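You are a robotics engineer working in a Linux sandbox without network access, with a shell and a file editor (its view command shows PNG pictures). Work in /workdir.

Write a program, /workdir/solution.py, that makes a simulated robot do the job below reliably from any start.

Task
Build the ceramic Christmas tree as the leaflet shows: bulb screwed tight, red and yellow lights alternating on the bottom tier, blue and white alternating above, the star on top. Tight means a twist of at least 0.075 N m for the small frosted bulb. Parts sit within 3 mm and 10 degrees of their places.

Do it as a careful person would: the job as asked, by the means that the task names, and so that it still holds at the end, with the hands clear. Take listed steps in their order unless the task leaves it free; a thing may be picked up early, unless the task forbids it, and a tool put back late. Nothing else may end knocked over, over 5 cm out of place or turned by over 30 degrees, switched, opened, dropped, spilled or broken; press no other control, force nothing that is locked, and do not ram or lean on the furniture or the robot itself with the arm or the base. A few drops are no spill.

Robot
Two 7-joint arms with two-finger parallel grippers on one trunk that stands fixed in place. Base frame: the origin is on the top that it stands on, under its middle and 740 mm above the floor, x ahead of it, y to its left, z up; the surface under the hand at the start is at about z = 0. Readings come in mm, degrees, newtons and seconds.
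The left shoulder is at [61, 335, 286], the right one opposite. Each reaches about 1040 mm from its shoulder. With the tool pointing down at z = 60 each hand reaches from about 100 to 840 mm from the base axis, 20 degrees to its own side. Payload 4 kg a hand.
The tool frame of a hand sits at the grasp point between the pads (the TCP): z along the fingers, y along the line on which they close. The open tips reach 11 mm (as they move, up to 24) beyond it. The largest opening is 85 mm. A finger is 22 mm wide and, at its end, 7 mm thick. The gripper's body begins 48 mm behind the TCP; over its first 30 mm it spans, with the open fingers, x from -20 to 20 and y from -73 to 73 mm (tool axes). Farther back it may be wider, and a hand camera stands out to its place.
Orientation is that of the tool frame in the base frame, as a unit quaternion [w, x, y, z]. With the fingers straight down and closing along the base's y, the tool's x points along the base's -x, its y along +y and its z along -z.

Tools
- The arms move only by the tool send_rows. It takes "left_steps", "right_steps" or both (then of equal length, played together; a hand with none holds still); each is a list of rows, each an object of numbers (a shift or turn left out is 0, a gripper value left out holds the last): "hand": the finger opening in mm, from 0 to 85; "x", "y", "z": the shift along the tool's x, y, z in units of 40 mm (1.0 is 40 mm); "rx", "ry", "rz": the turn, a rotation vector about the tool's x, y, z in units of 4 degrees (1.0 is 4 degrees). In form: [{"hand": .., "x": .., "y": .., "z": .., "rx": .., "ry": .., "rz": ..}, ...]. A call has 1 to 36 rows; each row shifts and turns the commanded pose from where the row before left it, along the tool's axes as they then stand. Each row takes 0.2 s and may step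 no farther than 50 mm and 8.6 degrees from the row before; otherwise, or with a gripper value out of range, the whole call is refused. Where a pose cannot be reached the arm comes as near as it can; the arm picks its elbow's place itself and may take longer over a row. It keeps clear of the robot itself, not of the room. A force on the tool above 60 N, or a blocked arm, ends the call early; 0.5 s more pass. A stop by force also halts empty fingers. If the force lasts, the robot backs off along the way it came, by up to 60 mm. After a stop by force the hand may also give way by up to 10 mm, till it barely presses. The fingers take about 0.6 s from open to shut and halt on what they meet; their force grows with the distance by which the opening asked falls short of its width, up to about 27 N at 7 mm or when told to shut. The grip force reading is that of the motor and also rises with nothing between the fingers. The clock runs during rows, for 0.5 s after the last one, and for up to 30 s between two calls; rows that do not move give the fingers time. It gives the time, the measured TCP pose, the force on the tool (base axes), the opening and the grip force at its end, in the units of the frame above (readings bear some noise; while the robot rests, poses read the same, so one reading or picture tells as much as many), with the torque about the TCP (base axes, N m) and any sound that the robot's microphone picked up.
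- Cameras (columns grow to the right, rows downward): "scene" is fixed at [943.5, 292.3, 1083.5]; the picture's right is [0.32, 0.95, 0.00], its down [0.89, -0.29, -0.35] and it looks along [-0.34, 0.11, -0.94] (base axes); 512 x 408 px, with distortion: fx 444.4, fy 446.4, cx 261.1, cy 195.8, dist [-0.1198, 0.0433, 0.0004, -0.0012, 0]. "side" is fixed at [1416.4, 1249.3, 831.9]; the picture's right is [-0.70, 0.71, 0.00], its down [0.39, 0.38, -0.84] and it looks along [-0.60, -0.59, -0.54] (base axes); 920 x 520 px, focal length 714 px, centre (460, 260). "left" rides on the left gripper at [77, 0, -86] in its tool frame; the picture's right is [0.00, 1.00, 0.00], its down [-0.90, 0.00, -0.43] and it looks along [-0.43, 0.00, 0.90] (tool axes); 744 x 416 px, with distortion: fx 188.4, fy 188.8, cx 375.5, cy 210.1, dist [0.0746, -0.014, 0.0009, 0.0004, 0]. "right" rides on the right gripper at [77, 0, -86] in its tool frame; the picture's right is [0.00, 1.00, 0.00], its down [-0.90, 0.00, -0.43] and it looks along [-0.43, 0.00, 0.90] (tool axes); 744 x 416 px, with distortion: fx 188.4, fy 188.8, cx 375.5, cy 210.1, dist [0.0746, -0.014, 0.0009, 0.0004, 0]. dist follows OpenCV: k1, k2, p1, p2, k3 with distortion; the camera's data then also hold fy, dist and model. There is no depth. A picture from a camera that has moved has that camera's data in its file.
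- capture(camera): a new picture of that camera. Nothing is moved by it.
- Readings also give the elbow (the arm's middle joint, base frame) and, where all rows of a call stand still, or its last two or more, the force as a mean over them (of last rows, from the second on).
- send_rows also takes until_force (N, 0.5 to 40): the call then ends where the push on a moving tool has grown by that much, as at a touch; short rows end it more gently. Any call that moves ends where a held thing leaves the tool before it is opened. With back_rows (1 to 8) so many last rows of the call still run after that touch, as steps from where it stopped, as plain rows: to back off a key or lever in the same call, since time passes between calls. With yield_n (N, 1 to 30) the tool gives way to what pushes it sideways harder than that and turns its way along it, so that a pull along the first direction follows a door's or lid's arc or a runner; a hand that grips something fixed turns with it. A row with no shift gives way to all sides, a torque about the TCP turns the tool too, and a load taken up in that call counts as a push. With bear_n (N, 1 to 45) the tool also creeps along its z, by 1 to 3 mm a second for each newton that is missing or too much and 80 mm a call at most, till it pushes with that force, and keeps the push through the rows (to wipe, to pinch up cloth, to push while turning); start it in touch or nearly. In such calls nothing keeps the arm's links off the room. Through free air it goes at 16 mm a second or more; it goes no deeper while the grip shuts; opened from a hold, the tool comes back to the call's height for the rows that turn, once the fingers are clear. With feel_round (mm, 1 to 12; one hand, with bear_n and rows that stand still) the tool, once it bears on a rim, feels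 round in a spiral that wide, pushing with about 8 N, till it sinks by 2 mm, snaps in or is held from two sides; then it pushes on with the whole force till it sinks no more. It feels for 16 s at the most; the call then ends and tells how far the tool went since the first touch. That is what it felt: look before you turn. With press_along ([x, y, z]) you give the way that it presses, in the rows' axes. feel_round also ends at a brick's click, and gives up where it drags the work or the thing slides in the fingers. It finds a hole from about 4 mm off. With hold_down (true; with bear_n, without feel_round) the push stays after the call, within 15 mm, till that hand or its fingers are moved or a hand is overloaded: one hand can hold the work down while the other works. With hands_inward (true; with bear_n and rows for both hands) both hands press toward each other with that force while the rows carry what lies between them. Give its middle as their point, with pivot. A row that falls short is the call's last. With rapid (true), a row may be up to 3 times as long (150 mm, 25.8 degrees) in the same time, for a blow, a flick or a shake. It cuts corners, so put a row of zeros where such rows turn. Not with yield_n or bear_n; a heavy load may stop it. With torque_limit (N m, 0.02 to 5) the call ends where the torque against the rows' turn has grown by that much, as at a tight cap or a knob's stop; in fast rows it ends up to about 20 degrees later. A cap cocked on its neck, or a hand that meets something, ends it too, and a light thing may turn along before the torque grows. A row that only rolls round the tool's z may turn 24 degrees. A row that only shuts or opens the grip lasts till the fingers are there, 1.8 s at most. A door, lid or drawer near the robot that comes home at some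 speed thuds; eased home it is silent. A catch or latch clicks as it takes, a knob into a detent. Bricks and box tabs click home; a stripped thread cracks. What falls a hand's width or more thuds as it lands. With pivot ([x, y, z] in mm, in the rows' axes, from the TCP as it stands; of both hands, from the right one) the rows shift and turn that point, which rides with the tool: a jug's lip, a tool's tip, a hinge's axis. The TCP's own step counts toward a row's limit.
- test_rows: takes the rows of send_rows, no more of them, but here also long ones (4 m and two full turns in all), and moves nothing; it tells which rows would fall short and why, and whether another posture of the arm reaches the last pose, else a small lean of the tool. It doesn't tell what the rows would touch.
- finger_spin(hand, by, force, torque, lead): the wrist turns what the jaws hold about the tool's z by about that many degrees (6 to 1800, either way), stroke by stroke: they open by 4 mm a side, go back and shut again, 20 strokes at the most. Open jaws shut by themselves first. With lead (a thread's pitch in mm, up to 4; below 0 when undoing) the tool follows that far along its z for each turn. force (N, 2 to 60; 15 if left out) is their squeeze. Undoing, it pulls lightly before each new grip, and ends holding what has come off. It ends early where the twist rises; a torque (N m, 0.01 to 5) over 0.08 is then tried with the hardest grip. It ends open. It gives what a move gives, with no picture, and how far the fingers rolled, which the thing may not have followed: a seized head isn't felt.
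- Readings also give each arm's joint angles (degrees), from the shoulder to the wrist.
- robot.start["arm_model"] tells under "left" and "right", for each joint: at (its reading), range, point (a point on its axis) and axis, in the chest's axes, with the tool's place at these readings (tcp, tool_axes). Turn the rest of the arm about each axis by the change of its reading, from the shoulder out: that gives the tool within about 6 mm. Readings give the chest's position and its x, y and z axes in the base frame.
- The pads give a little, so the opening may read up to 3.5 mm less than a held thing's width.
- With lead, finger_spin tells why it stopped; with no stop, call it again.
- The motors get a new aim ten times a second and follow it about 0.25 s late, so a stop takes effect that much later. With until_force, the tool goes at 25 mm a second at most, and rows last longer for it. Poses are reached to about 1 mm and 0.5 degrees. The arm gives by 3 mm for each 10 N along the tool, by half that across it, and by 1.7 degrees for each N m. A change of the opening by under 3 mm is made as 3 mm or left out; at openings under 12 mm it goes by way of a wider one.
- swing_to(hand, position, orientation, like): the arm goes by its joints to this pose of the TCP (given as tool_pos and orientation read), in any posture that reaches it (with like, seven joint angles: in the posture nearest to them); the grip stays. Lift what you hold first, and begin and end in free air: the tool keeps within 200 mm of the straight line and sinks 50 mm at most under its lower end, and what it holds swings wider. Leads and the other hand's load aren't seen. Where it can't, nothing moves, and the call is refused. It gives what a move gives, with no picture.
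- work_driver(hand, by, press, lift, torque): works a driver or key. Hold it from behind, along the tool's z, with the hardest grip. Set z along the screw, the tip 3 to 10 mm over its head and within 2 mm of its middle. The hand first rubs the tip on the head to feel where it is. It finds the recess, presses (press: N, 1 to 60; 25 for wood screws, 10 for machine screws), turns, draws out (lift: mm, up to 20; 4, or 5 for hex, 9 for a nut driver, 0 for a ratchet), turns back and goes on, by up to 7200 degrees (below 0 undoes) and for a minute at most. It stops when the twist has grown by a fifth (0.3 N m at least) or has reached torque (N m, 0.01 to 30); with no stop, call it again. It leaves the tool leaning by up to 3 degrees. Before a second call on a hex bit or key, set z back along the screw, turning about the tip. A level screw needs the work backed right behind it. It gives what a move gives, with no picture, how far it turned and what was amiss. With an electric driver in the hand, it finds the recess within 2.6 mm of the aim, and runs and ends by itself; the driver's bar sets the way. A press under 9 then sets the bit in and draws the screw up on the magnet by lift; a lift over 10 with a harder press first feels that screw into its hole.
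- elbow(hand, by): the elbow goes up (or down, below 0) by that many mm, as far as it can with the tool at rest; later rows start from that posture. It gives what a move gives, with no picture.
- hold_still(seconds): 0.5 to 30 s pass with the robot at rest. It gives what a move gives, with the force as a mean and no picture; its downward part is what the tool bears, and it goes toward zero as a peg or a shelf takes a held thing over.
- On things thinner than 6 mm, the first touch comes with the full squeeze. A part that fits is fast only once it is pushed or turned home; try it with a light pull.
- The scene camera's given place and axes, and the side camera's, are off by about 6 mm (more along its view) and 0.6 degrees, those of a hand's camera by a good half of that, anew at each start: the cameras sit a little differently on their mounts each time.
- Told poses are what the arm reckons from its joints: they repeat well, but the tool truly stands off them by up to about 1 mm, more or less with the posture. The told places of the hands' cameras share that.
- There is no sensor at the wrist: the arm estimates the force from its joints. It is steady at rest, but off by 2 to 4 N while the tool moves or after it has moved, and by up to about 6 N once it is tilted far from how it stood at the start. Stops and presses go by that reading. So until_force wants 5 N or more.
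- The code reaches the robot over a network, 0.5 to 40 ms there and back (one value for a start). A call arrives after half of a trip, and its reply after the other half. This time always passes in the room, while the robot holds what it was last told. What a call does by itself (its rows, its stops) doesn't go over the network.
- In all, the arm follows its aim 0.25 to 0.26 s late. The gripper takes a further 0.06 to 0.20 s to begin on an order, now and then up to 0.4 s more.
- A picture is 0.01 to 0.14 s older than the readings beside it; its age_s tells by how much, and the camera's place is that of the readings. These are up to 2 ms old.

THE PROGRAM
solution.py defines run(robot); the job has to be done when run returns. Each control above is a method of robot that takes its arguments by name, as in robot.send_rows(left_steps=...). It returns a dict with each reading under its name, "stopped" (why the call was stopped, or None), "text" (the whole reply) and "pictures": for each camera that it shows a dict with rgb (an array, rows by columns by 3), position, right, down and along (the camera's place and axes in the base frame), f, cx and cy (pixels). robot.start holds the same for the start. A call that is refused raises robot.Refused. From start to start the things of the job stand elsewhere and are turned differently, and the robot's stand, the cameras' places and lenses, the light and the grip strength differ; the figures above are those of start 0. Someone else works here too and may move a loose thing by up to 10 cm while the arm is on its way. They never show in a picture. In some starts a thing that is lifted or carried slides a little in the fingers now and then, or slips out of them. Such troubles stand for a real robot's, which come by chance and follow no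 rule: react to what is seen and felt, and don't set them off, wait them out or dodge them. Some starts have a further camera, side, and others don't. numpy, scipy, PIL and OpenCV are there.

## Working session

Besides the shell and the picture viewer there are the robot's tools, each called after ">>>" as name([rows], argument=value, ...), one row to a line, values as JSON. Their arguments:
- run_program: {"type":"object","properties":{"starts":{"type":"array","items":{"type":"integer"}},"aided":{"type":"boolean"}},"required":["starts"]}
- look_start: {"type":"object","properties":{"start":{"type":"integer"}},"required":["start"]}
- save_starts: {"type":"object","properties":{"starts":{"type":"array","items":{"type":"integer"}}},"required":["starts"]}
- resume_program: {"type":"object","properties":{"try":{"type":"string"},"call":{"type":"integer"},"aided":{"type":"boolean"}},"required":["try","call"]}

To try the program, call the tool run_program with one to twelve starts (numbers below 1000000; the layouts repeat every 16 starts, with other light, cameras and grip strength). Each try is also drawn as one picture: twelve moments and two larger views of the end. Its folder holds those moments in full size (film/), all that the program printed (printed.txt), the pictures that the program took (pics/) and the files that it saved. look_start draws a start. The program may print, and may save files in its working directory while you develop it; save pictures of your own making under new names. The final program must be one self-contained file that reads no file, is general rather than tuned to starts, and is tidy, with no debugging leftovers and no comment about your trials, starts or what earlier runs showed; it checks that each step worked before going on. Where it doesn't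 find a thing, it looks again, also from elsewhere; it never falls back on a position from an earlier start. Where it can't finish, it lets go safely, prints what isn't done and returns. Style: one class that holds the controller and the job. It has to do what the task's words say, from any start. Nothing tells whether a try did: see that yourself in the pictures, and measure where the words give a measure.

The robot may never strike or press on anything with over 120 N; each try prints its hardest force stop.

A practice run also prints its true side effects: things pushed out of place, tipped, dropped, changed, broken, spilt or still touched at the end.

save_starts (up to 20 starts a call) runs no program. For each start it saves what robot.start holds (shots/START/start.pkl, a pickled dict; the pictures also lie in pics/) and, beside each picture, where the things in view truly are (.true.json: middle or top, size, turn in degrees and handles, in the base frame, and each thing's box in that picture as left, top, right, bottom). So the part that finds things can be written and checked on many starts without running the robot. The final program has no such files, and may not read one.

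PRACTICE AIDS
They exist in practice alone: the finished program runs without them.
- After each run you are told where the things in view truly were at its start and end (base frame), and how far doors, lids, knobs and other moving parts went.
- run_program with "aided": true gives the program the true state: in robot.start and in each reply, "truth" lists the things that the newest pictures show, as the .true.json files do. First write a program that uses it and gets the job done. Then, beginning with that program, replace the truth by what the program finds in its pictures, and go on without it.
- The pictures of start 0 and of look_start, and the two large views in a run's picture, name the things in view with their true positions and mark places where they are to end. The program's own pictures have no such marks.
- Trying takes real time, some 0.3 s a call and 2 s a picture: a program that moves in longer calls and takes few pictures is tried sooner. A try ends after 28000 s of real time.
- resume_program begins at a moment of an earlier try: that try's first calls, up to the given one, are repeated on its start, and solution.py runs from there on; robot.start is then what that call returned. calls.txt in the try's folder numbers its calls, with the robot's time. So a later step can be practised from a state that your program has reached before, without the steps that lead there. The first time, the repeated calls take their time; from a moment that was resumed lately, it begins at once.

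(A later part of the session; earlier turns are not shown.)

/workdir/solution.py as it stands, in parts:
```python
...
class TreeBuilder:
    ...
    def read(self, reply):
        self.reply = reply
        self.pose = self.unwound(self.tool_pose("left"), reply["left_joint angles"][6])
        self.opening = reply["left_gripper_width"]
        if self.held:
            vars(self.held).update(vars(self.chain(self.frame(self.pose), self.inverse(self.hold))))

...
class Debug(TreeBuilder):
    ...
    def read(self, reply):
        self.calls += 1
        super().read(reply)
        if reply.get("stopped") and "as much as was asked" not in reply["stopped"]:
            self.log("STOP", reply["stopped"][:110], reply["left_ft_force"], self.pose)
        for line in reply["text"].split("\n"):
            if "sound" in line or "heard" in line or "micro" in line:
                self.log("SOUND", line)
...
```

```bash
cd /workdir; grep -n -B6 -A8 TROUBLE runs/031_start87/log.txt | cut -c1-230; echo ------; grep -n -B14 -A12 "TROUBLE the peg" runs/031_start93/log.txt | cut -c1-230; grep -E "(refit|held) medium" runs/031_start93/log.txt | cut -c1-200
```

```text
144-[702|429]   v70 refit medium seen 0.96/2.2 d [-0.5 -1.1  0.1] [ 0.   0.  -1.1] err [-0.  -0.4  0.6] truetilt 0
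145-[704|430]   insert medium [ 454.  384.  131. -135.   -0.   22.] j [  3.  38.  32.  92. -27.  79.  -8.]
146-[708|432]     poke at [ 0.3  0.6 -2.3] False
147-[710|435]   v71 confirm bluepeg seen 0.99/2.1 d [-0.1  0.4  0. ] err [-0.9 -0.7  0.6] truetilt 0
148-[710|435] PICK top [485.8 287.4   0. ]  pose [ 486.  287.   70. -132.    0.   -0.] cost 0.0 open 37.6
149-[714|439]   v72 refit top seen 0.07/0.1 d [0. 0. 0.] [0. 0. 0.] err [41.8 86.4  0. ] truetilt 0
150:[714|439] TROUBLE the top isn't where it was [ 486.   287.3  124.1 -132.4    0.3   -0. ] j [ 30.  32.  36. 107. -24.  49. -30.]
151-[720|446] STOCK 3 missing [] cpu 1 ['top [443.  201.1  -0. ] 0.90']
152-[720|446] PICK top [443.  201.1  -0. ]  pose [ 443.  201.   70. -129.    0.   -0.] cost 0.0 open 37.6
153-[722|448]   v76 refit top seen 0.93/2.1 d [ 0.6 -0.5  0. ] [ 0.   0.  -0.1] err [-0.4 -0.4  0. ] truetilt 0
154-[732|455]   v77 held top seen 0.99/2.6 d [ 0.5 -0.4 -1. ] [ 0.  -0.1 -0.3] err [ 0.1 -0.2  0.5] truetilt 0 w 18.1
155-[732|455]   v77 refit large seen nan/0.0 d [0. 0. 0.] [0. 0. 0.] err [ 0.3 -0.  -0.5] truetilt 0
156-[732|455]   v77 refit medium seen 1.00/2.6 d [ 0.7  1.  -0.4] [0.  0.  0.1] err [0.7 0.5 0.2] truetilt 0
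157-[733|457]   v78 held top seen 0.99/2.6 d [0.  0.2 0.1] [ 0.  -0.1  0.4] err [0.4 0.8 1.2] truetilt 0 w 18.1
158-[733|457]   insert medium [ 486.  419.  192. -134.    0.   -0.] j [ 18.  26.  43.  97. -19.  64. -14.]
------
134-[665|406]   v68 held bluepeg seen 0.88/1.3 d [ 0.1 -0.   0.1] [ 0. -0. -0.] err [-0.3 -0.1 -0.4] truetilt 0 w 12.4
135-[665|406]   v68 refit large seen 1.00/2.4 d [-0.2  0.7  0. ] [0.  0.  0.2] err [-0.2 -0.5 -0.6] truetilt 0
136-[665|406]   v68 refit medium seen 0.92/2.1 d [-1.3  0.5 -0.3] [ 0.   0.  -3.3] err [-0.2 -0.9  0.1] truetilt 0
137-[667|408]   insert medium [553. 397. 129. 132.   0. -14.] j [-42.  37. -40.  97.  15.  46.  48.]
138-[672|410]     poke at [ 0.1 -0.2 -0.2] False
139-[674|413]   v69 confirm bluepeg seen 1.00/2.4 d [ 0.  -0.5  0. ] err [-0.3  0.   0.1] truetilt 0
140-[674|413] PICK bluepeg [707.6 837.2   0. ]  pose [705. 832.  40.  60.   0.  32.] cost 7.3 open 24.4
141-[684|420]   v70 refit bluepeg seen 1.00/2.5 d [0.2 1.1 0. ] [0. 0. 0.] err [-0.3  0.3  0. ] truetilt 0
142-[698|430]   v71 held bluepeg seen 0.97/1.9 d [-0.2 -0.2  0.2] [ 0.  -0.4  0. ] err [0.2 0.1 0.2] truetilt 0 w 12.0
143-[698|430]   v71 refit large seen nan/0.0 d [0.  0.  0.1] [0. 0. 0.] err [-0.2 -0.5 -0.5] truetilt 0
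144-[698|430]   v71 refit medium seen 0.61/1.4 d [0.1 0.1 0.5] [ 0.   0.  -0.2] err [-0.1  0.2  0.6] truetilt 0
145-[699|431]   insert medium [ 477.  424.  128. -169.    0.   32.] j [ -0.  49.  24.  71. -12.  94.  13.]
146-[704|433]     poke at [-0.7 -0.1 -1. ] False
147-[707|436]   v72 confirm bluepeg seen 0.54/1.0 d [-0.4  0.1  0. ] err [-0.1  0.1  0.6] truetilt 0
148:[707|436] TROUBLE the peg doesn't stand in its place [ 476.2  423.7  169.1 -168.7    0.1   31.9] j [ -1.  48.  24.  70. -12.  97.  13.]
149-[718|446] STOCK 3 missing [] cpu 1 ['bluepeg [470.5 423.4  88.6] 1.00']
150-[718|446] PICK top [471.4 279.8   0. ]  pose [471. 280.  70. 106.   0.  -0.] cost 0.0 open 37.6
151-[724|450]   v76 refit top seen 0.92/1.9 d [-0.   0.4 -0.2] [0. 0. 0.] err [-0.6 -0.9 -0.2] truetilt 0
152-[736|458]   v77 held top seen 0.95/2.5 d [-0.4  0.4 -0.8] [ 0.1 -0.1  0.3] err [ 0.2 -0.1  1.1] truetilt 0 w 18.0
153-[736|458]   v77 refit large seen nan/0.0 d [0. 0. 0.] [0. 0. 0.] err [-0.2 -0.5 -0.5] truetilt 0
154-[736|458]   v77 refit medium seen 0.99/2.3 d [ 0.4 -0.5 -0.6] [ 0.  0. -0.] err [ 0.4 -0.3  0. ] truetilt 0
155-[737|460]   v78 held top seen 0.96/2.5 d [ 0.1  0.1 -0.1] [ 0.1 -0.1  0. ] err [ 0.1 -0.7  0.5] truetilt 0 w 18.0
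156-[737|460]   insert medium [521. 433. 192. 102.   0.  -0.] j [-7. 27.  9. 88. -5. 66. 96.]
157-[742|462]     poke at [0.6 1.  0.1] False
158-[745|465]   v79 refit top seen 0.98/2.3 d [0.9 0.6 0.2] [ 0.  0. -0.] err [-0.5 -1.   0.7] truetilt 0
159-[745|465] PICK star [524.8 700.2  10. ]  pose [525. 700.  64.  90.   0.  -0.] cost 0.3 open 27.8
160-[749|469]   v80 refit star seen 1.00/2.2 d [0.  0.1 0. ] [ 0.   0.  -0.2] 
[453|252]   v45 refit medium seen 0.76/1.7 d [ 0.1  0.8 -0.1] [ 0.   0.  -0.1] err [-0.1 -0.2 -0.1] truetilt 0
[464|260]   v46 held medium seen 0.86/2.0 d [-0.1 -0.2 -2. ] [ 0.8 -0.1  0.1] err [0.1 0.2 1.9] truetilt 0 w 38.4
[466|262]   v47 held medium seen 0.89/2.0 d [ 0.2 -0.2  0. ] [ 0.4 -0.1  0.1] err [0.5 0.4 2.1] truetilt 1 w 38.4
[473|267]   v48 refit medium seen 0.77/1.8 d [ 0.2 -0.6 -0.2] [0.  0.  0.4] err [-0.4 -0.2  0.3] truetilt 0
[488|278]   v50 refit medium seen 0.98/2.3 d [0.  0.2 0. ] [0. 0. 0.] err [-0.4 -0.   0.3] truetilt 0
[514|297]   v53 refit medium seen 1.00/2.3 d [-0.4  0.7  0.1] [ 0.   0.  -0.6] err [-0.4 -0.6  0.3] truetilt 0
[609|366]   v62 refit medium seen 0.98/2.4 d [ 0.5 -0.4  0. ] [ 0.   0.  -0.1] err [ 0.1 -0.2  0.4] truetilt 0
[632|383]   v65 refit medium seen 0.92/2.1 d [ 1.2  0.4 -0.1] [ 0.   0.  -0.7] err [ 0.3 -1.   0.3] truetilt 0
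[665|406]   v68 refit medium seen 0.92/2.1 d [-1.3  0.5 -0.3] [ 0.   0.  -3.3] err [-0.2 -0.9  0.1] truetilt 0
[698|430]   v71 refit medium seen 0.61/1.4 d [0.1 0.1 0.5] [ 0.   0.  -0.2] err [-0.1  0.2  0.6] truetilt 0
[736|458]   v77 refit medium seen 0.99/2.3 d [ 0.4 -0.5 -0.6] [ 0.  0. -0.] err [ 0.4 -0.3  0. ] truetilt 0
[760|477]   v81 refit medium seen 0.99/2.3 d [-0.5  0.4  0.2] [0.  0.  0.4] err [ 0.4 -0.7  0. ] truetilt 0
```

```bash
cd /workdir && cat dev/mk.sh && dev/mk.sh final && wc -l solution.py && python3 -c "import ast;ast.parse(open('solution.py').read())" && sed -n 1,420p solution.py
```

```text
#!/bin/bash
cd /workdir
if [ "$1" = final ]; then cat src/*.py > solution.py; else cat src/[a-y]_*.py dev/debug.py > solution.py; fi
python3 -m py_compile solution.py && wc -l solution.py
1490 solution.py
1490 solution.py
"""Builds the ceramic Christmas tree with the left arm and its hand camera.

Lengths are in mm, angles in degrees, places in the robot's base frame. A thing's own frame has its
origin in the middle of its foot (of a light, the bulb and the star: the end of the stem) and z up
along its axis.
"""
from functools import lru_cache, partial
from itertools import dropwhile, product
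from types import SimpleNamespace as Record

import cv2
import numpy as np
from scipy.optimize import least_squares
from scipy.spatial import ConvexHull
from scipy.spatial.transform import Rotation

UP = np.array([0.0, 0.0, 1.0])
TABLE = ((370, 755), (-20, 870))                # x and y range of the table top that is searched
UPPER_ARM, FOREARM, WRIST = 420.5, 316.0, 309.0
CAMERA = (77, 0, -86)                           # in the tool's frame
# The leaflets' boards and the neighbouring kits as boxes: x range, y range, top.
FURNITURE = [((0, 365 - 0.61 * z), (-10, 435), z + 25) for z in range(0, 265, 25)] + [
    ((0, 350), (425, 900), 270), ((0, 366), (425, 900), 15), ((0, 366), (-400, -10), 270), ((0, 800), (-400, -22), 110)]
# Where the camera looks down on the table from: x, y, yaw.
SURVEY = ((470, 760, -25), (470, 500, -25), (470, 220, -35), (560, 200, -90), (600, 520, -90), (600, 800, -90),
          (690, 740, -180), (690, 460, -180), (660, 170, -180), (580, 400, -270), (580, 660, -270))

PARTS = {("tray", None): 1, ("block", None): 1, ("star", None): 1, ("base", None): 1, ("large", None): 1,
         ("medium", None): 1, ("top", None): 1, ("bulb", None): 1,
         ("peg", "red"): 3, ("peg", "yellow"): 3, ("peg", "blue"): 3, ("peg", "white"): 3}
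LIGHTS = {"large": ("yellow", "red"), "medium": ("white", "blue")}  # white goes over yellow, blue over red
SMALL = ("peg", "bulb", "star")
TIGHT = 0.12                                    # twist in N m to which the bulb is screwed
THREAD = 860                                    # the turn that takes it down its thread
WOOD = {"tray": (40, 108), "block": (22.5, 65)}  # half sizes of the lights' tray and of the star's block
WOOD_TOP = 22.0
TRAY_HOLES = np.array([(x, y, WOOD_TOP) for x in (-21, 21) for y in range(-90, 91, 36)])
BULB_HOLE = np.array([0.0, -32.5, WOOD_TOP])    # in the block
STAR_FOOT = np.array([0.0, 32.5, 10.0])         # in the block

# Tiers. frills: the inner edge of each white frill as (radius between two tips, radius at a tip,
# height, angle of a tip); sockets and bore: (radius, height).
TIERS = {
    "large": Record(frills=((64, 76, 12, 0), (44.8, 51.8, 32, 15)), sockets=(71, 20.5), bore=(16.6, 61)),
    "medium": Record(frills=((47.7, 56.6, 12, 0), (30, 34.4, 32, 15)), sockets=(51, 20.5), bore=(11.7, 58)),
    "top": Record(frills=((31.5, 36.7, 12, 0), (22, 25, 32, 15)), sockets=None, bore=(2.8, 62)),
}
# The bulk of the round things as discs (radius, top), widest first.
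BULK = {
    "base": ((57, 18), (50, 32), (26, 46)),
    "large": ((81, 14), (77, 22), (56, 35), (44, 41), (34, 47), (26, 61)),
    "medium": ((61, 14), (57, 22), (38, 34), (29, 40), (24, 45), (19.5, 58)),
    "top": ((39, 14), (28, 34), (17, 44), (9, 62)),
}
TREE = ((81, 79), (61, 125), (20, 137))         # that of the lower tiers with their lights
# The bulk of the small things as balls (place along the axis, radius).
BALLS = {"peg": ((3, 3), (10, 4), (17, 6.3), (24, 6.3), (32, 4)),
         "bulb": ((5, 6), (14, 7), (24, 9.5), (34, 11), (45, 9.5)),
         "star": ((4, 4), (14, 6), (36.5, 24))}
# Of a lying thing: where along it it is thickest, its axis's height there, and its turn about that axis.
LYING = {"peg": (21, 6.2, 0), "bulb": (34, 11, 0), "star": (36.5, 6.4, 90)}
BASE_CIRCLES = ((25.4, 44.5), (46.1, 32.7))
# Profiles (height, radius) of the convex parts of turned things.
PEG_STEM = ((0, 2.6), (12, 2.6))
PEG_BODY = ((12, 4.8), (17, 5.8), (23, 6.2), (27.5, 5.5), (31.5, 3.9), (36.3, 0.8))
BULB_THREAD = ((0, 4), (2, 5.7), (15, 5.7))
BULB_GLASS = tuple((34 - 20.5 * np.cos(a), 11 * np.sin(a)) for a in np.linspace(0.5, np.pi, 16))

# How the things are gripped. spares: by how much the fingers open wider than the thing on their way in; turns: the
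# turns about its axis at which it can be taken. A style is (tilt of the hand against the thing, x and z of the grip
# point in the tool's frame, its place along the thing's axis, the width there and, for a slanted grip, the hand's
# swing). There are styles for an upright thing, for standing up a lying one, and for shifting a lying one; slanted
# grips shift it too, but it may turn in the fingers.
LEANS = ((0, 0), (-14, -2), (14, 2), (-24, -4), (-32, -4), (24, 4), (32, 4))
ACROSS = [(side * tilt, side * x, z)
          for tilt, x, z in ((90, 0, 19.5), (90, -7, 19.5), (90, 7, 19.5), (65, -7, 21), (115, 7, 21),
                             (50, -7.5, 20.6), (130, 7.5, 20.6))
          for side in (1, -1)]
SLANTED = {kind: [(tilt, x, z - 1, length / 2, width + (length - width) * abs(np.sin(np.radians(swing))), swing)
                  for swing in (90, 30, -30, 60, -60) for tilt, x, z in ACROSS]
           for kind, length, width in (("peg", 36, 12.4), ("bulb", 54.5, 22), ("star", 60.5, 48))}
ALL_ROUND = range(0, 360, 15)
GRIPS = {
    "peg": Record(spares=(12, 7), turns=ALL_ROUND,
                  upright=[(tilt, x, 18, 22.5, 12.4) for tilt, x in LEANS + ((0, -7), (0, 7), (-14, 6), (14, -6))],
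                  standing_up=[(tilt, -7.5, 20.4, 22, 12.4) for tilt in (40, 32, 50)],
                  shifting=[(tilt, x, z, 21, 12.4) for tilt, x, z in ACROSS]
                  + [(90, -6.5, 19.5, 6, 5.2), (-90, 6.5, 19.5, 6, 5.2)]),
    "bulb": Record(spares=(14, 7), turns=ALL_ROUND, upright=[(tilt, x, 15, 34, 21.6) for tilt, x in LEANS],
                   standing_up=[(tilt, -4.5, 18, 34, 21.6) for tilt in (40, 32, 50)],
                   shifting=[(tilt, x, 17, 34, 21.6) for tilt, x, _ in ACROSS]
                   + [(90, -5, 16, 8, 11.5), (-90, 5, 16, 8, 11.5)]),
    "star": Record(spares=(15, 8), turns=(0, 180), upright=[(tilt, 0, 17, 37, 12.8) for tilt, _ in LEANS[:4]],
                   standing_up=[(tilt, -7, 18.8, 44, 45) for tilt in (40, 32, 50)],
                   shifting=[(tilt, x, z - 1.7, 44, 45) for tilt, x, z in ACROSS]),
    "large": Record(spares=(20,), turns=ALL_ROUND, upright=[(tilt, 0, 14, 54, 52) for tilt, _ in LEANS[:3]]),
    "medium": Record(spares=(20,), turns=ALL_ROUND, upright=[(tilt, 0, 15, 53, 38.8) for tilt, _ in LEANS[:3]]),
    "top": Record(spares=(20,), turns=ALL_ROUND, upright=[(tilt, 0, 16, 54, 17.6) for tilt, _ in LEANS[:3]]),
}
# Where each part goes: the part under it, its height on that part, how deep it enters, the steps in which it may be turned.
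STACK = {"bulb": ("base", 40.5, 5.5, 15), "large": ("base", 32, 14, 15), "medium": ("large", 46.5, 14.5, 60),
         "top": ("medium", 43.5, 14.5, 30), "star": ("top", 50, 12, 60)}

# The qualities of a picture that are looked at, from its red, green and blue as shares of the table's.
CHANNELS = {
    "red": lambda r, g, b: r - np.maximum(2 * g - b, b),
    "yellow": lambda r, g, b: np.minimum(r, g) - b,
    "gold": lambda r, g, b: np.minimum(r, g) - np.minimum(b, 1.1),
    "blue": lambda r, g, b: b - np.maximum(r, g),
    "green": lambda r, g, b: g - np.maximum(r, b),
    "white": lambda r, g, b: (np.minimum(r, g) + 2 * b) / 3,
    "light": lambda r, g, b: (r + g) / 2,
    "frill": lambda r, g, b: (r + b) / 2,
    "wood": lambda r, g, b: r - b,
    "shaded": lambda r, g, b: cv2.merge((r, g, b)),
}
# What an edge must stand out by in them.
NOISE = {"red": 0.06, "yellow": 0.06, "gold": 0.06, "blue": 0.06, "green": 0.03, "white": 0.025,
         "shaded": 0.05, "light": 0.05, "frill": 0.1}


class TreeBuilder:
    """The controller of the arm, the camera work and the job."""

    def __init__(self, robot):
        self.robot = robot
        self.random = np.random.default_rng(0)
        self.shoulder = np.add(robot.start["chest position"], robot.start["arm_model"]["left"]["point"][1])
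        self.mount = np.zeros(6)    # shift and turn of the hand camera from its told place
        self.grey = np.ones(3)      # the table's colour in the pictures
        self.things = []            # the things whose places are known
        self.ghosts = []            # missing things, which the hand still keeps clear of where they last were
        self.held = None            # the thing in the fingers
        self.hold = None            # the tool's frame in that of the held thing
        self.width = 0              # the opening with which it is held
        self.origin = None          # the seat that it was taken from
        self.aim = None             # the pose at which the hand is to take or leave a thing
        self.barred = []            # such poses with which there was trouble
        self.lost_at = None         # where a thing last went missing
        self.adrift = False         # whether the tree, as far as it is built, has to be found anew
        self.troubles = 0           # how often something has gone wrong
        self.surveyed = False
        self.wound = 0              # how far the bulb has been screwed in
        self.tight = False
        self.inspected = False
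        self.read(robot.start)

    # ------------------------------------------------------------------ geometry

    @staticmethod
    def turn(axis, degrees):
        return Rotation.from_euler(axis, degrees, degrees=True).as_matrix()

    @classmethod
    def hand_axes(cls, angles):
        """Tool axes for (yaw, roll, tilt): the camera faces along yaw, and the fingers lean that way by tilt."""
        return cls.turn("ZXY", np.multiply(angles, (1, 1, -1))) * (-1, 1, -1)

    @staticmethod
    def heading(vector):
        return float(np.degrees(np.arctan2(vector[1], vector[0])))

    @staticmethod
    def wrap(angle, period=360):
        return (angle + period / 2) % period - period / 2

    @classmethod
    def thing(cls, kind, position, yaw=0.0, colour=None):
        return Record(kind=kind, colour=colour, p=np.array(position, float), R=cls.turn("z", yaw), seat=None, level=position[2])

    @staticmethod
    def upright(frame):
        return frame.R[2, 2] > 0.7

    @staticmethod
    def chain(*frames):
        """The frame that results where each frame is given in the one before it."""
        p, R = np.zeros(3), np.eye(3)
        for frame in frames:
            p, R = p + R @ frame.p, R @ frame.R
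        return Record(p=p, R=R)

    @staticmethod
    def inverse(frame):
        return Record(p=-frame.p @ frame.R, R=frame.R.T)

    @classmethod
    def frame(cls, pose):
        """The tool's frame at a pose (x, y, z, yaw, roll, tilt)."""
        return Record(p=pose[:3], R=cls.hand_axes(pose[3:]))

    @staticmethod
    def pose_of(frame):
        return np.r_[frame.p, Rotation.from_matrix(frame.R * (-1, 1, -1)).as_euler("ZXY", degrees=True) * (1, 1, -1)]

    @staticmethod
    def on(thing, points):
        """Points of a thing's own frame in the base frame."""
        return np.asarray(points, float) @ thing.R.T + thing.p

    @staticmethod
    def ring(radius, height, count, centre=(0, 0)):
        angles = np.arange(count) * 2 * np.pi / count
        return np.c_[centre[0] + radius * np.cos(angles), centre[1] + radius * np.sin(angles), np.full(count, height)]

    # ------------------------------------------------------------------ pictures

    def as_view(self, picture, tool, opening):
        view = Record(picture=picture, tool=tool, opening=opening, channels={})
        self.place_camera(view)
        return view

    def place_camera(self, view):
        """Sets the camera's pose, corrected for its mount, and marks the pixels that the hand hides."""
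        view.eye, view.axes = self.mounted(view.picture, self.mount)
        view.free = np.zeros(view.picture["rgb"].shape[:2], np.uint8)
        view.free[3:-3, 3:-3] = 1
        for low, high in self.hand_boxes(view.opening)[:-3]:
            low = np.maximum(low, (-99, -99, -85))
            self.hide(view, self.on(view.tool, list(product(*zip(low, high)))))

    def hide(self, view, corners):
        cv2.fillConvexPoly(view.free, cv2.convexHull(np.round(self.project(view, corners)).astype(np.int32)), 0)

    def without(self, view, things):
        """The view without the pixels that these things cover."""
        view = Record(**{**vars(view), "free": view.free.copy()})
        for thing in filter(None, things):
            self.hide(view, self.on(thing, self.bulk_points(thing)))
        return view

    @staticmethod
    def mounted(picture, mount):
        axes = np.array([picture["right"], picture["down"], picture["along"]], float).T
        return picture["position"] + axes @ mount[:3], axes @ Rotation.from_rotvec(mount[3:], degrees=True).as_matrix()

    @staticmethod
    def project(view, points):
        """Pixel places of points; those outside the lens's field land far outside the picture."""
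        picture = view.picture
        local = ((points - view.eye) @ view.axes).astype(np.float32)
        depth = np.maximum(local[..., 2], np.hypot(local[..., 0], local[..., 1]) / 2.4 + 1e-3)
        x, y = local[..., 0] / depth, local[..., 1] / depth
        k1, k2, p1, p2, k3 = map(float, picture.get("dist", (0,) * 5))
        r2 = x * x + y * y
        radial = 1 + r2 * (k1 + r2 * (k2 + r2 * k3))
        u = x * radial + 2 * p1 * x * y + p2 * (r2 + 2 * x * x)
        v = y * radial + 2 * p2 * x * y + p1 * (r2 + 2 * y * y)
        return np.stack([u * picture["f"] + picture["cx"], v * picture.get("fy", picture["f"]) + picture["cy"]], -1)

    @staticmethod
    def sample(image, pixels, border=cv2.BORDER_REPLICATE):
        pixels = np.asarray(pixels, np.float32)
        grid = pixels.reshape(-1, pixels.shape[-2], 2)
        values = cv2.remap(image, grid, None, cv2.INTER_LINEAR, borderMode=border)
        return values.reshape(pixels.shape[:-1] + image.shape[2:])

    def visible(self, view, pixels):
        return self.sample(view.free, pixels, cv2.BORDER_CONSTANT) > 0

    def channel(self, view, name):
        """One quality of a picture, such as its redness; "pale" is what is whiter than its surroundings."""
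        if name not in view.channels and name == "pale":
            white = self.channel(view, "white")
            view.channels[name] = white - cv2.medianBlur(np.clip(white * 128, 0, 255).astype(np.uint8), 45) / np.float32(128)
        elif name not in view.channels:
            shares = cv2.GaussianBlur((view.picture["rgb"] / self.grey).astype(np.float32), (0, 0), 0.6)
            view.channels[name] = CHANNELS[name](*cv2.split(shares))
        return view.channels[name]

    @staticmethod
    def over_table(points, margin=0):
        (x0, x1), (y0, y1) = TABLE
        x, y = points[..., 0], points[..., 1]
        return (x > x0 + margin) & (x < x1 - margin) & (y > y0 + margin) & (y < y1 - margin)

    @staticmethod
    def table_grid(height, step=1.5):
        (x0, x1), (y0, y1) = TABLE
        x, y = np.meshgrid(np.arange(x0 - 15, x1 + 15, step), np.arange(y0 - 15, y1 + 15, step), indexing="ij")
        return np.stack([x, y, np.full_like(x, height)], -1)

    def top_view(self, views, name, height):
        """A map of the table as seen from above, sharp at that height: the median of all views."""
        grid = self.table_grid(height)
        layers, count = [], 0
        for view in views:
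            pixels = self.project(view, grid)
            reach = np.linalg.norm(grid[..., :2] - view.eye[:2], axis=-1)
            good = self.visible(view, pixels) & (reach < 1.1 * (view.eye[2] - height))
            layers.append(np.where(good, self.sample(self.channel(view, name), pixels), 9))
            count = count + good
        ranked = np.sort(layers, axis=0)
        layer = sum(np.take_along_axis(ranked, np.maximum(i, 0)[None], 0)[0] for i in ((count - 1) // 2, count // 2)) / 2
        layer[count == 0] = np.median(layer[count > 0]) if count.any() else 0
        return layer.astype(np.float32)

    def candidates(self, layer, inside, outside, yaws=(0,), count=1, least=0.02):
        """The places (x, y, yaw) where a map is highest at a shape's inside points and low at its outside points."""
        grid = self.table_grid(0)
        step = grid[1, 0, 0] - grid[0, 0, 0]
        half = int(np.linalg.norm(np.r_[inside, outside][:, :2], axis=1).max() / step) + 3
        scores = []
        for yaw in yaws:
            kernel = np.zeros((2 * half + 1, 2 * half + 1), np.float32)
            for points, sign in ((inside, 1), (outside, -1)):
                cells = np.round(points @ self.turn("z", yaw).T / step).astype(int)[:, :2] + half
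                np.add.at(kernel, tuple(cells.T), sign / len(points))
            scores.append(cv2.filter2D(layer, -1, cv2.GaussianBlur(kernel, (0, 0), 0.7), borderType=cv2.BORDER_REPLICATE))
        score, best = np.max(scores, 0) * self.over_table(grid), np.argmax(scores, 0)
        cells = map(tuple, np.argwhere((score >= cv2.dilate(score, np.ones((9, 9), np.uint8))) & (score > least)))
        return [(*grid[cell][:2], yaws[best[cell]]) for cell in sorted(cells, key=lambda cell: -score[cell])[:count]]

    # ------------------------------------------------------------------ how the things look

    @classmethod
    def convex_parts(cls, thing):
        """The small things as convex parts, each with the channel in which it stands out."""
        def turned(profile):
            return np.vstack([cls.ring(radius, height, 24) for height, radius in profile])

        if thing.kind == "peg":
            return [(thing.colour, turned(PEG_BODY)), (thing.colour, turned(PEG_STEM))]
        if thing.kind == "bulb":
            return [("white", turned(BULB_GLASS)), ("yellow", turned(BULB_THREAD))]
        parts = []
        for tip in range(0, 360, 72):
            corners = [(radius * np.sin(np.radians(tip + side)), y, 36.5 + radius * np.cos(np.radians(tip + side)))
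                       for radius, side, half in ((24, 0, 2.5), (10.3, 36, 2.5), (10.3, -36, 2.5), (0, 0, 6.4))
                       for y in (-half, half)]
            parts.append(("gold", np.array(corners)))
        return parts + [("gold", turned(((12, 5.8), (18, 5.5), (24, 3))))]

    @classmethod
    def silhouette(cls, thing, eye):
        """The outline of a small thing as seen from eye, given in the thing's frame."""
        parts = cls.convex_parts(thing)
        ray = parts[0][1].mean(0) - eye
        distance = np.linalg.norm(ray)
        side = np.cross(ray, (0.6, 0.8, 0.01))
        frame = np.array([side, np.cross(side, ray), ray])
        frame /= np.linalg.norm(frame, axis=1, keepdims=True)

        def flat(points):
            local = (points - eye) @ frame.T
            return local[:, :2] / local[:, 2:] * distance

        hulls = [ConvexHull(flat(corners)) for _, corners in parts]
        for (name, corners), hull in zip(parts, hulls):
            loop = np.r_[hull.vertices, hull.vertices[0]]
            along = np.r_[0, np.cumsum(np.linalg.norm(np.diff(hull.points[loop], axis=0), axis=1))]
            marks = np.arange(0, along[-1], distance / 190)
            points, ahead = (np.stack([np.interp(marks + shift, along, c, period=along[-1]) for c in corners[loop].T], 1)
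                             for shift in (0, 0.2))
            keep = np.ones(len(points), bool)
            for other in hulls:
                if other is not hull:
                    keep &= (flat(points) @ other.equations[:, :2].T + other.equations[:, 2]).max(1) > 0.6
            yield name, points[keep], ahead[keep]

    @classmethod
    def frill(cls, shape, angles):
        inner, outer, height, tip = shape
        radius = inner + (outer - inner) * (1 - np.abs(cls.wrap(angles - tip, 30)) / 15) ** 1.9
        return np.c_[radius * np.cos(np.radians(angles)), radius * np.sin(np.radians(angles)), np.full(len(angles), height)]

    @classmethod
    def sockets(cls, kind):
        return cls.ring(*TIERS[kind].sockets, 6)

    @classmethod
    def markings(cls, thing, eye):
        """The edges on a large thing that can be seen from eye, given in the thing's frame."""
        def circle(name, radius, height, centre=(0, 0), dark_inside=True):
            points = cls.ring(radius, height, int(10 + 2.5 * radius), centre)
            radial = points - (centre[0], centre[1], height)
            return name, points, points + np.cross(UP, radial) * (-0.2 if dark_inside else 0.2) / radius

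        def facing(curve, slope):
            name, points, ahead = curve
            normal = points * (1, 1, 0) / np.hypot(*points.T[:2])[:, None] * np.tan(np.radians(slope)) + UP
            keep = ((eye - points) * normal).sum(1) > 0
            return name, points[keep], ahead[keep]

        def rectangle(x, y):
            corners = np.array([(x, -y, WOOD_TOP), (x, y, WOOD_TOP), (-x, y, WOOD_TOP), (-x, -y, WOOD_TOP)])
            for a, b in zip(corners, np.roll(corners, -1, 0)):
                points = np.linspace(a, b, 14)[1:-1]
                yield "light", points, points + (b - a) * 0.002

        if thing.kind == "tray":
            return [circle("light", 3, WOOD_TOP, hole) for hole in TRAY_HOLES]
        if thing.kind == "block":
            return [circle("light", 6.5, WOOD_TOP, BULB_HOLE), *rectangle(*WOOD["block"])]
        if thing.kind == "base":
            boss, shelf = (circle("white", *size, dark_inside=False) for size in BASE_CIRCLES)
            return [circle("frill", 8, 46), boss, facing(shelf, 40)]
        tier = TIERS[thing.kind]
        curves = [circle("green" if tier.sockets else "light", *tier.bore)]
        angles = np.arange(1.25, 360, 2.5)
        for shape, slope in zip(tier.frills, (68, 55)):
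            bare = np.abs(cls.wrap(angles, 60)) > (8 if tier.sockets and shape is tier.frills[0] else 0)
            curves.append(facing(("frill", cls.frill(shape, angles[bare]), cls.frill(shape, angles[bare] - 0.2)), slope))
        if tier.sockets:
            curves += [facing(circle("light", 3, hole[2], hole), 50) for hole in cls.sockets(thing.kind)]
        return curves

    def edges(self, thing, views, gap):
        """Per view and channel: points on the thing's edges, and the step in pixels to their bright side."""
        found = []
        for view in views:
            eye = (view.eye - thing.p) @ thing.R
            curves = list(self.silhouette(thing, eye) if thing.kind in SMALL else self.markings(thing, eye))
            for name in sorted({curve[0] for curve in curves if len(curve[1])}):
                points, ahead = (np.vstack([curve[i] for curve in curves if curve[0] == name]) for i in (1, 2))
                pixels = self.project(view, self.on(thing, points))
                along = self.project(view, self.on(thing, ahead)) - pixels
                step = along[:, ::-1] * (gap, -gap) / (np.linalg.norm(along, axis=1, keepdims=True) + 1e-9)
                keep = self.visible(view, pixels - step) & self.visible(view, pixels + step)
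                if thing is self.held and name == "white":
```

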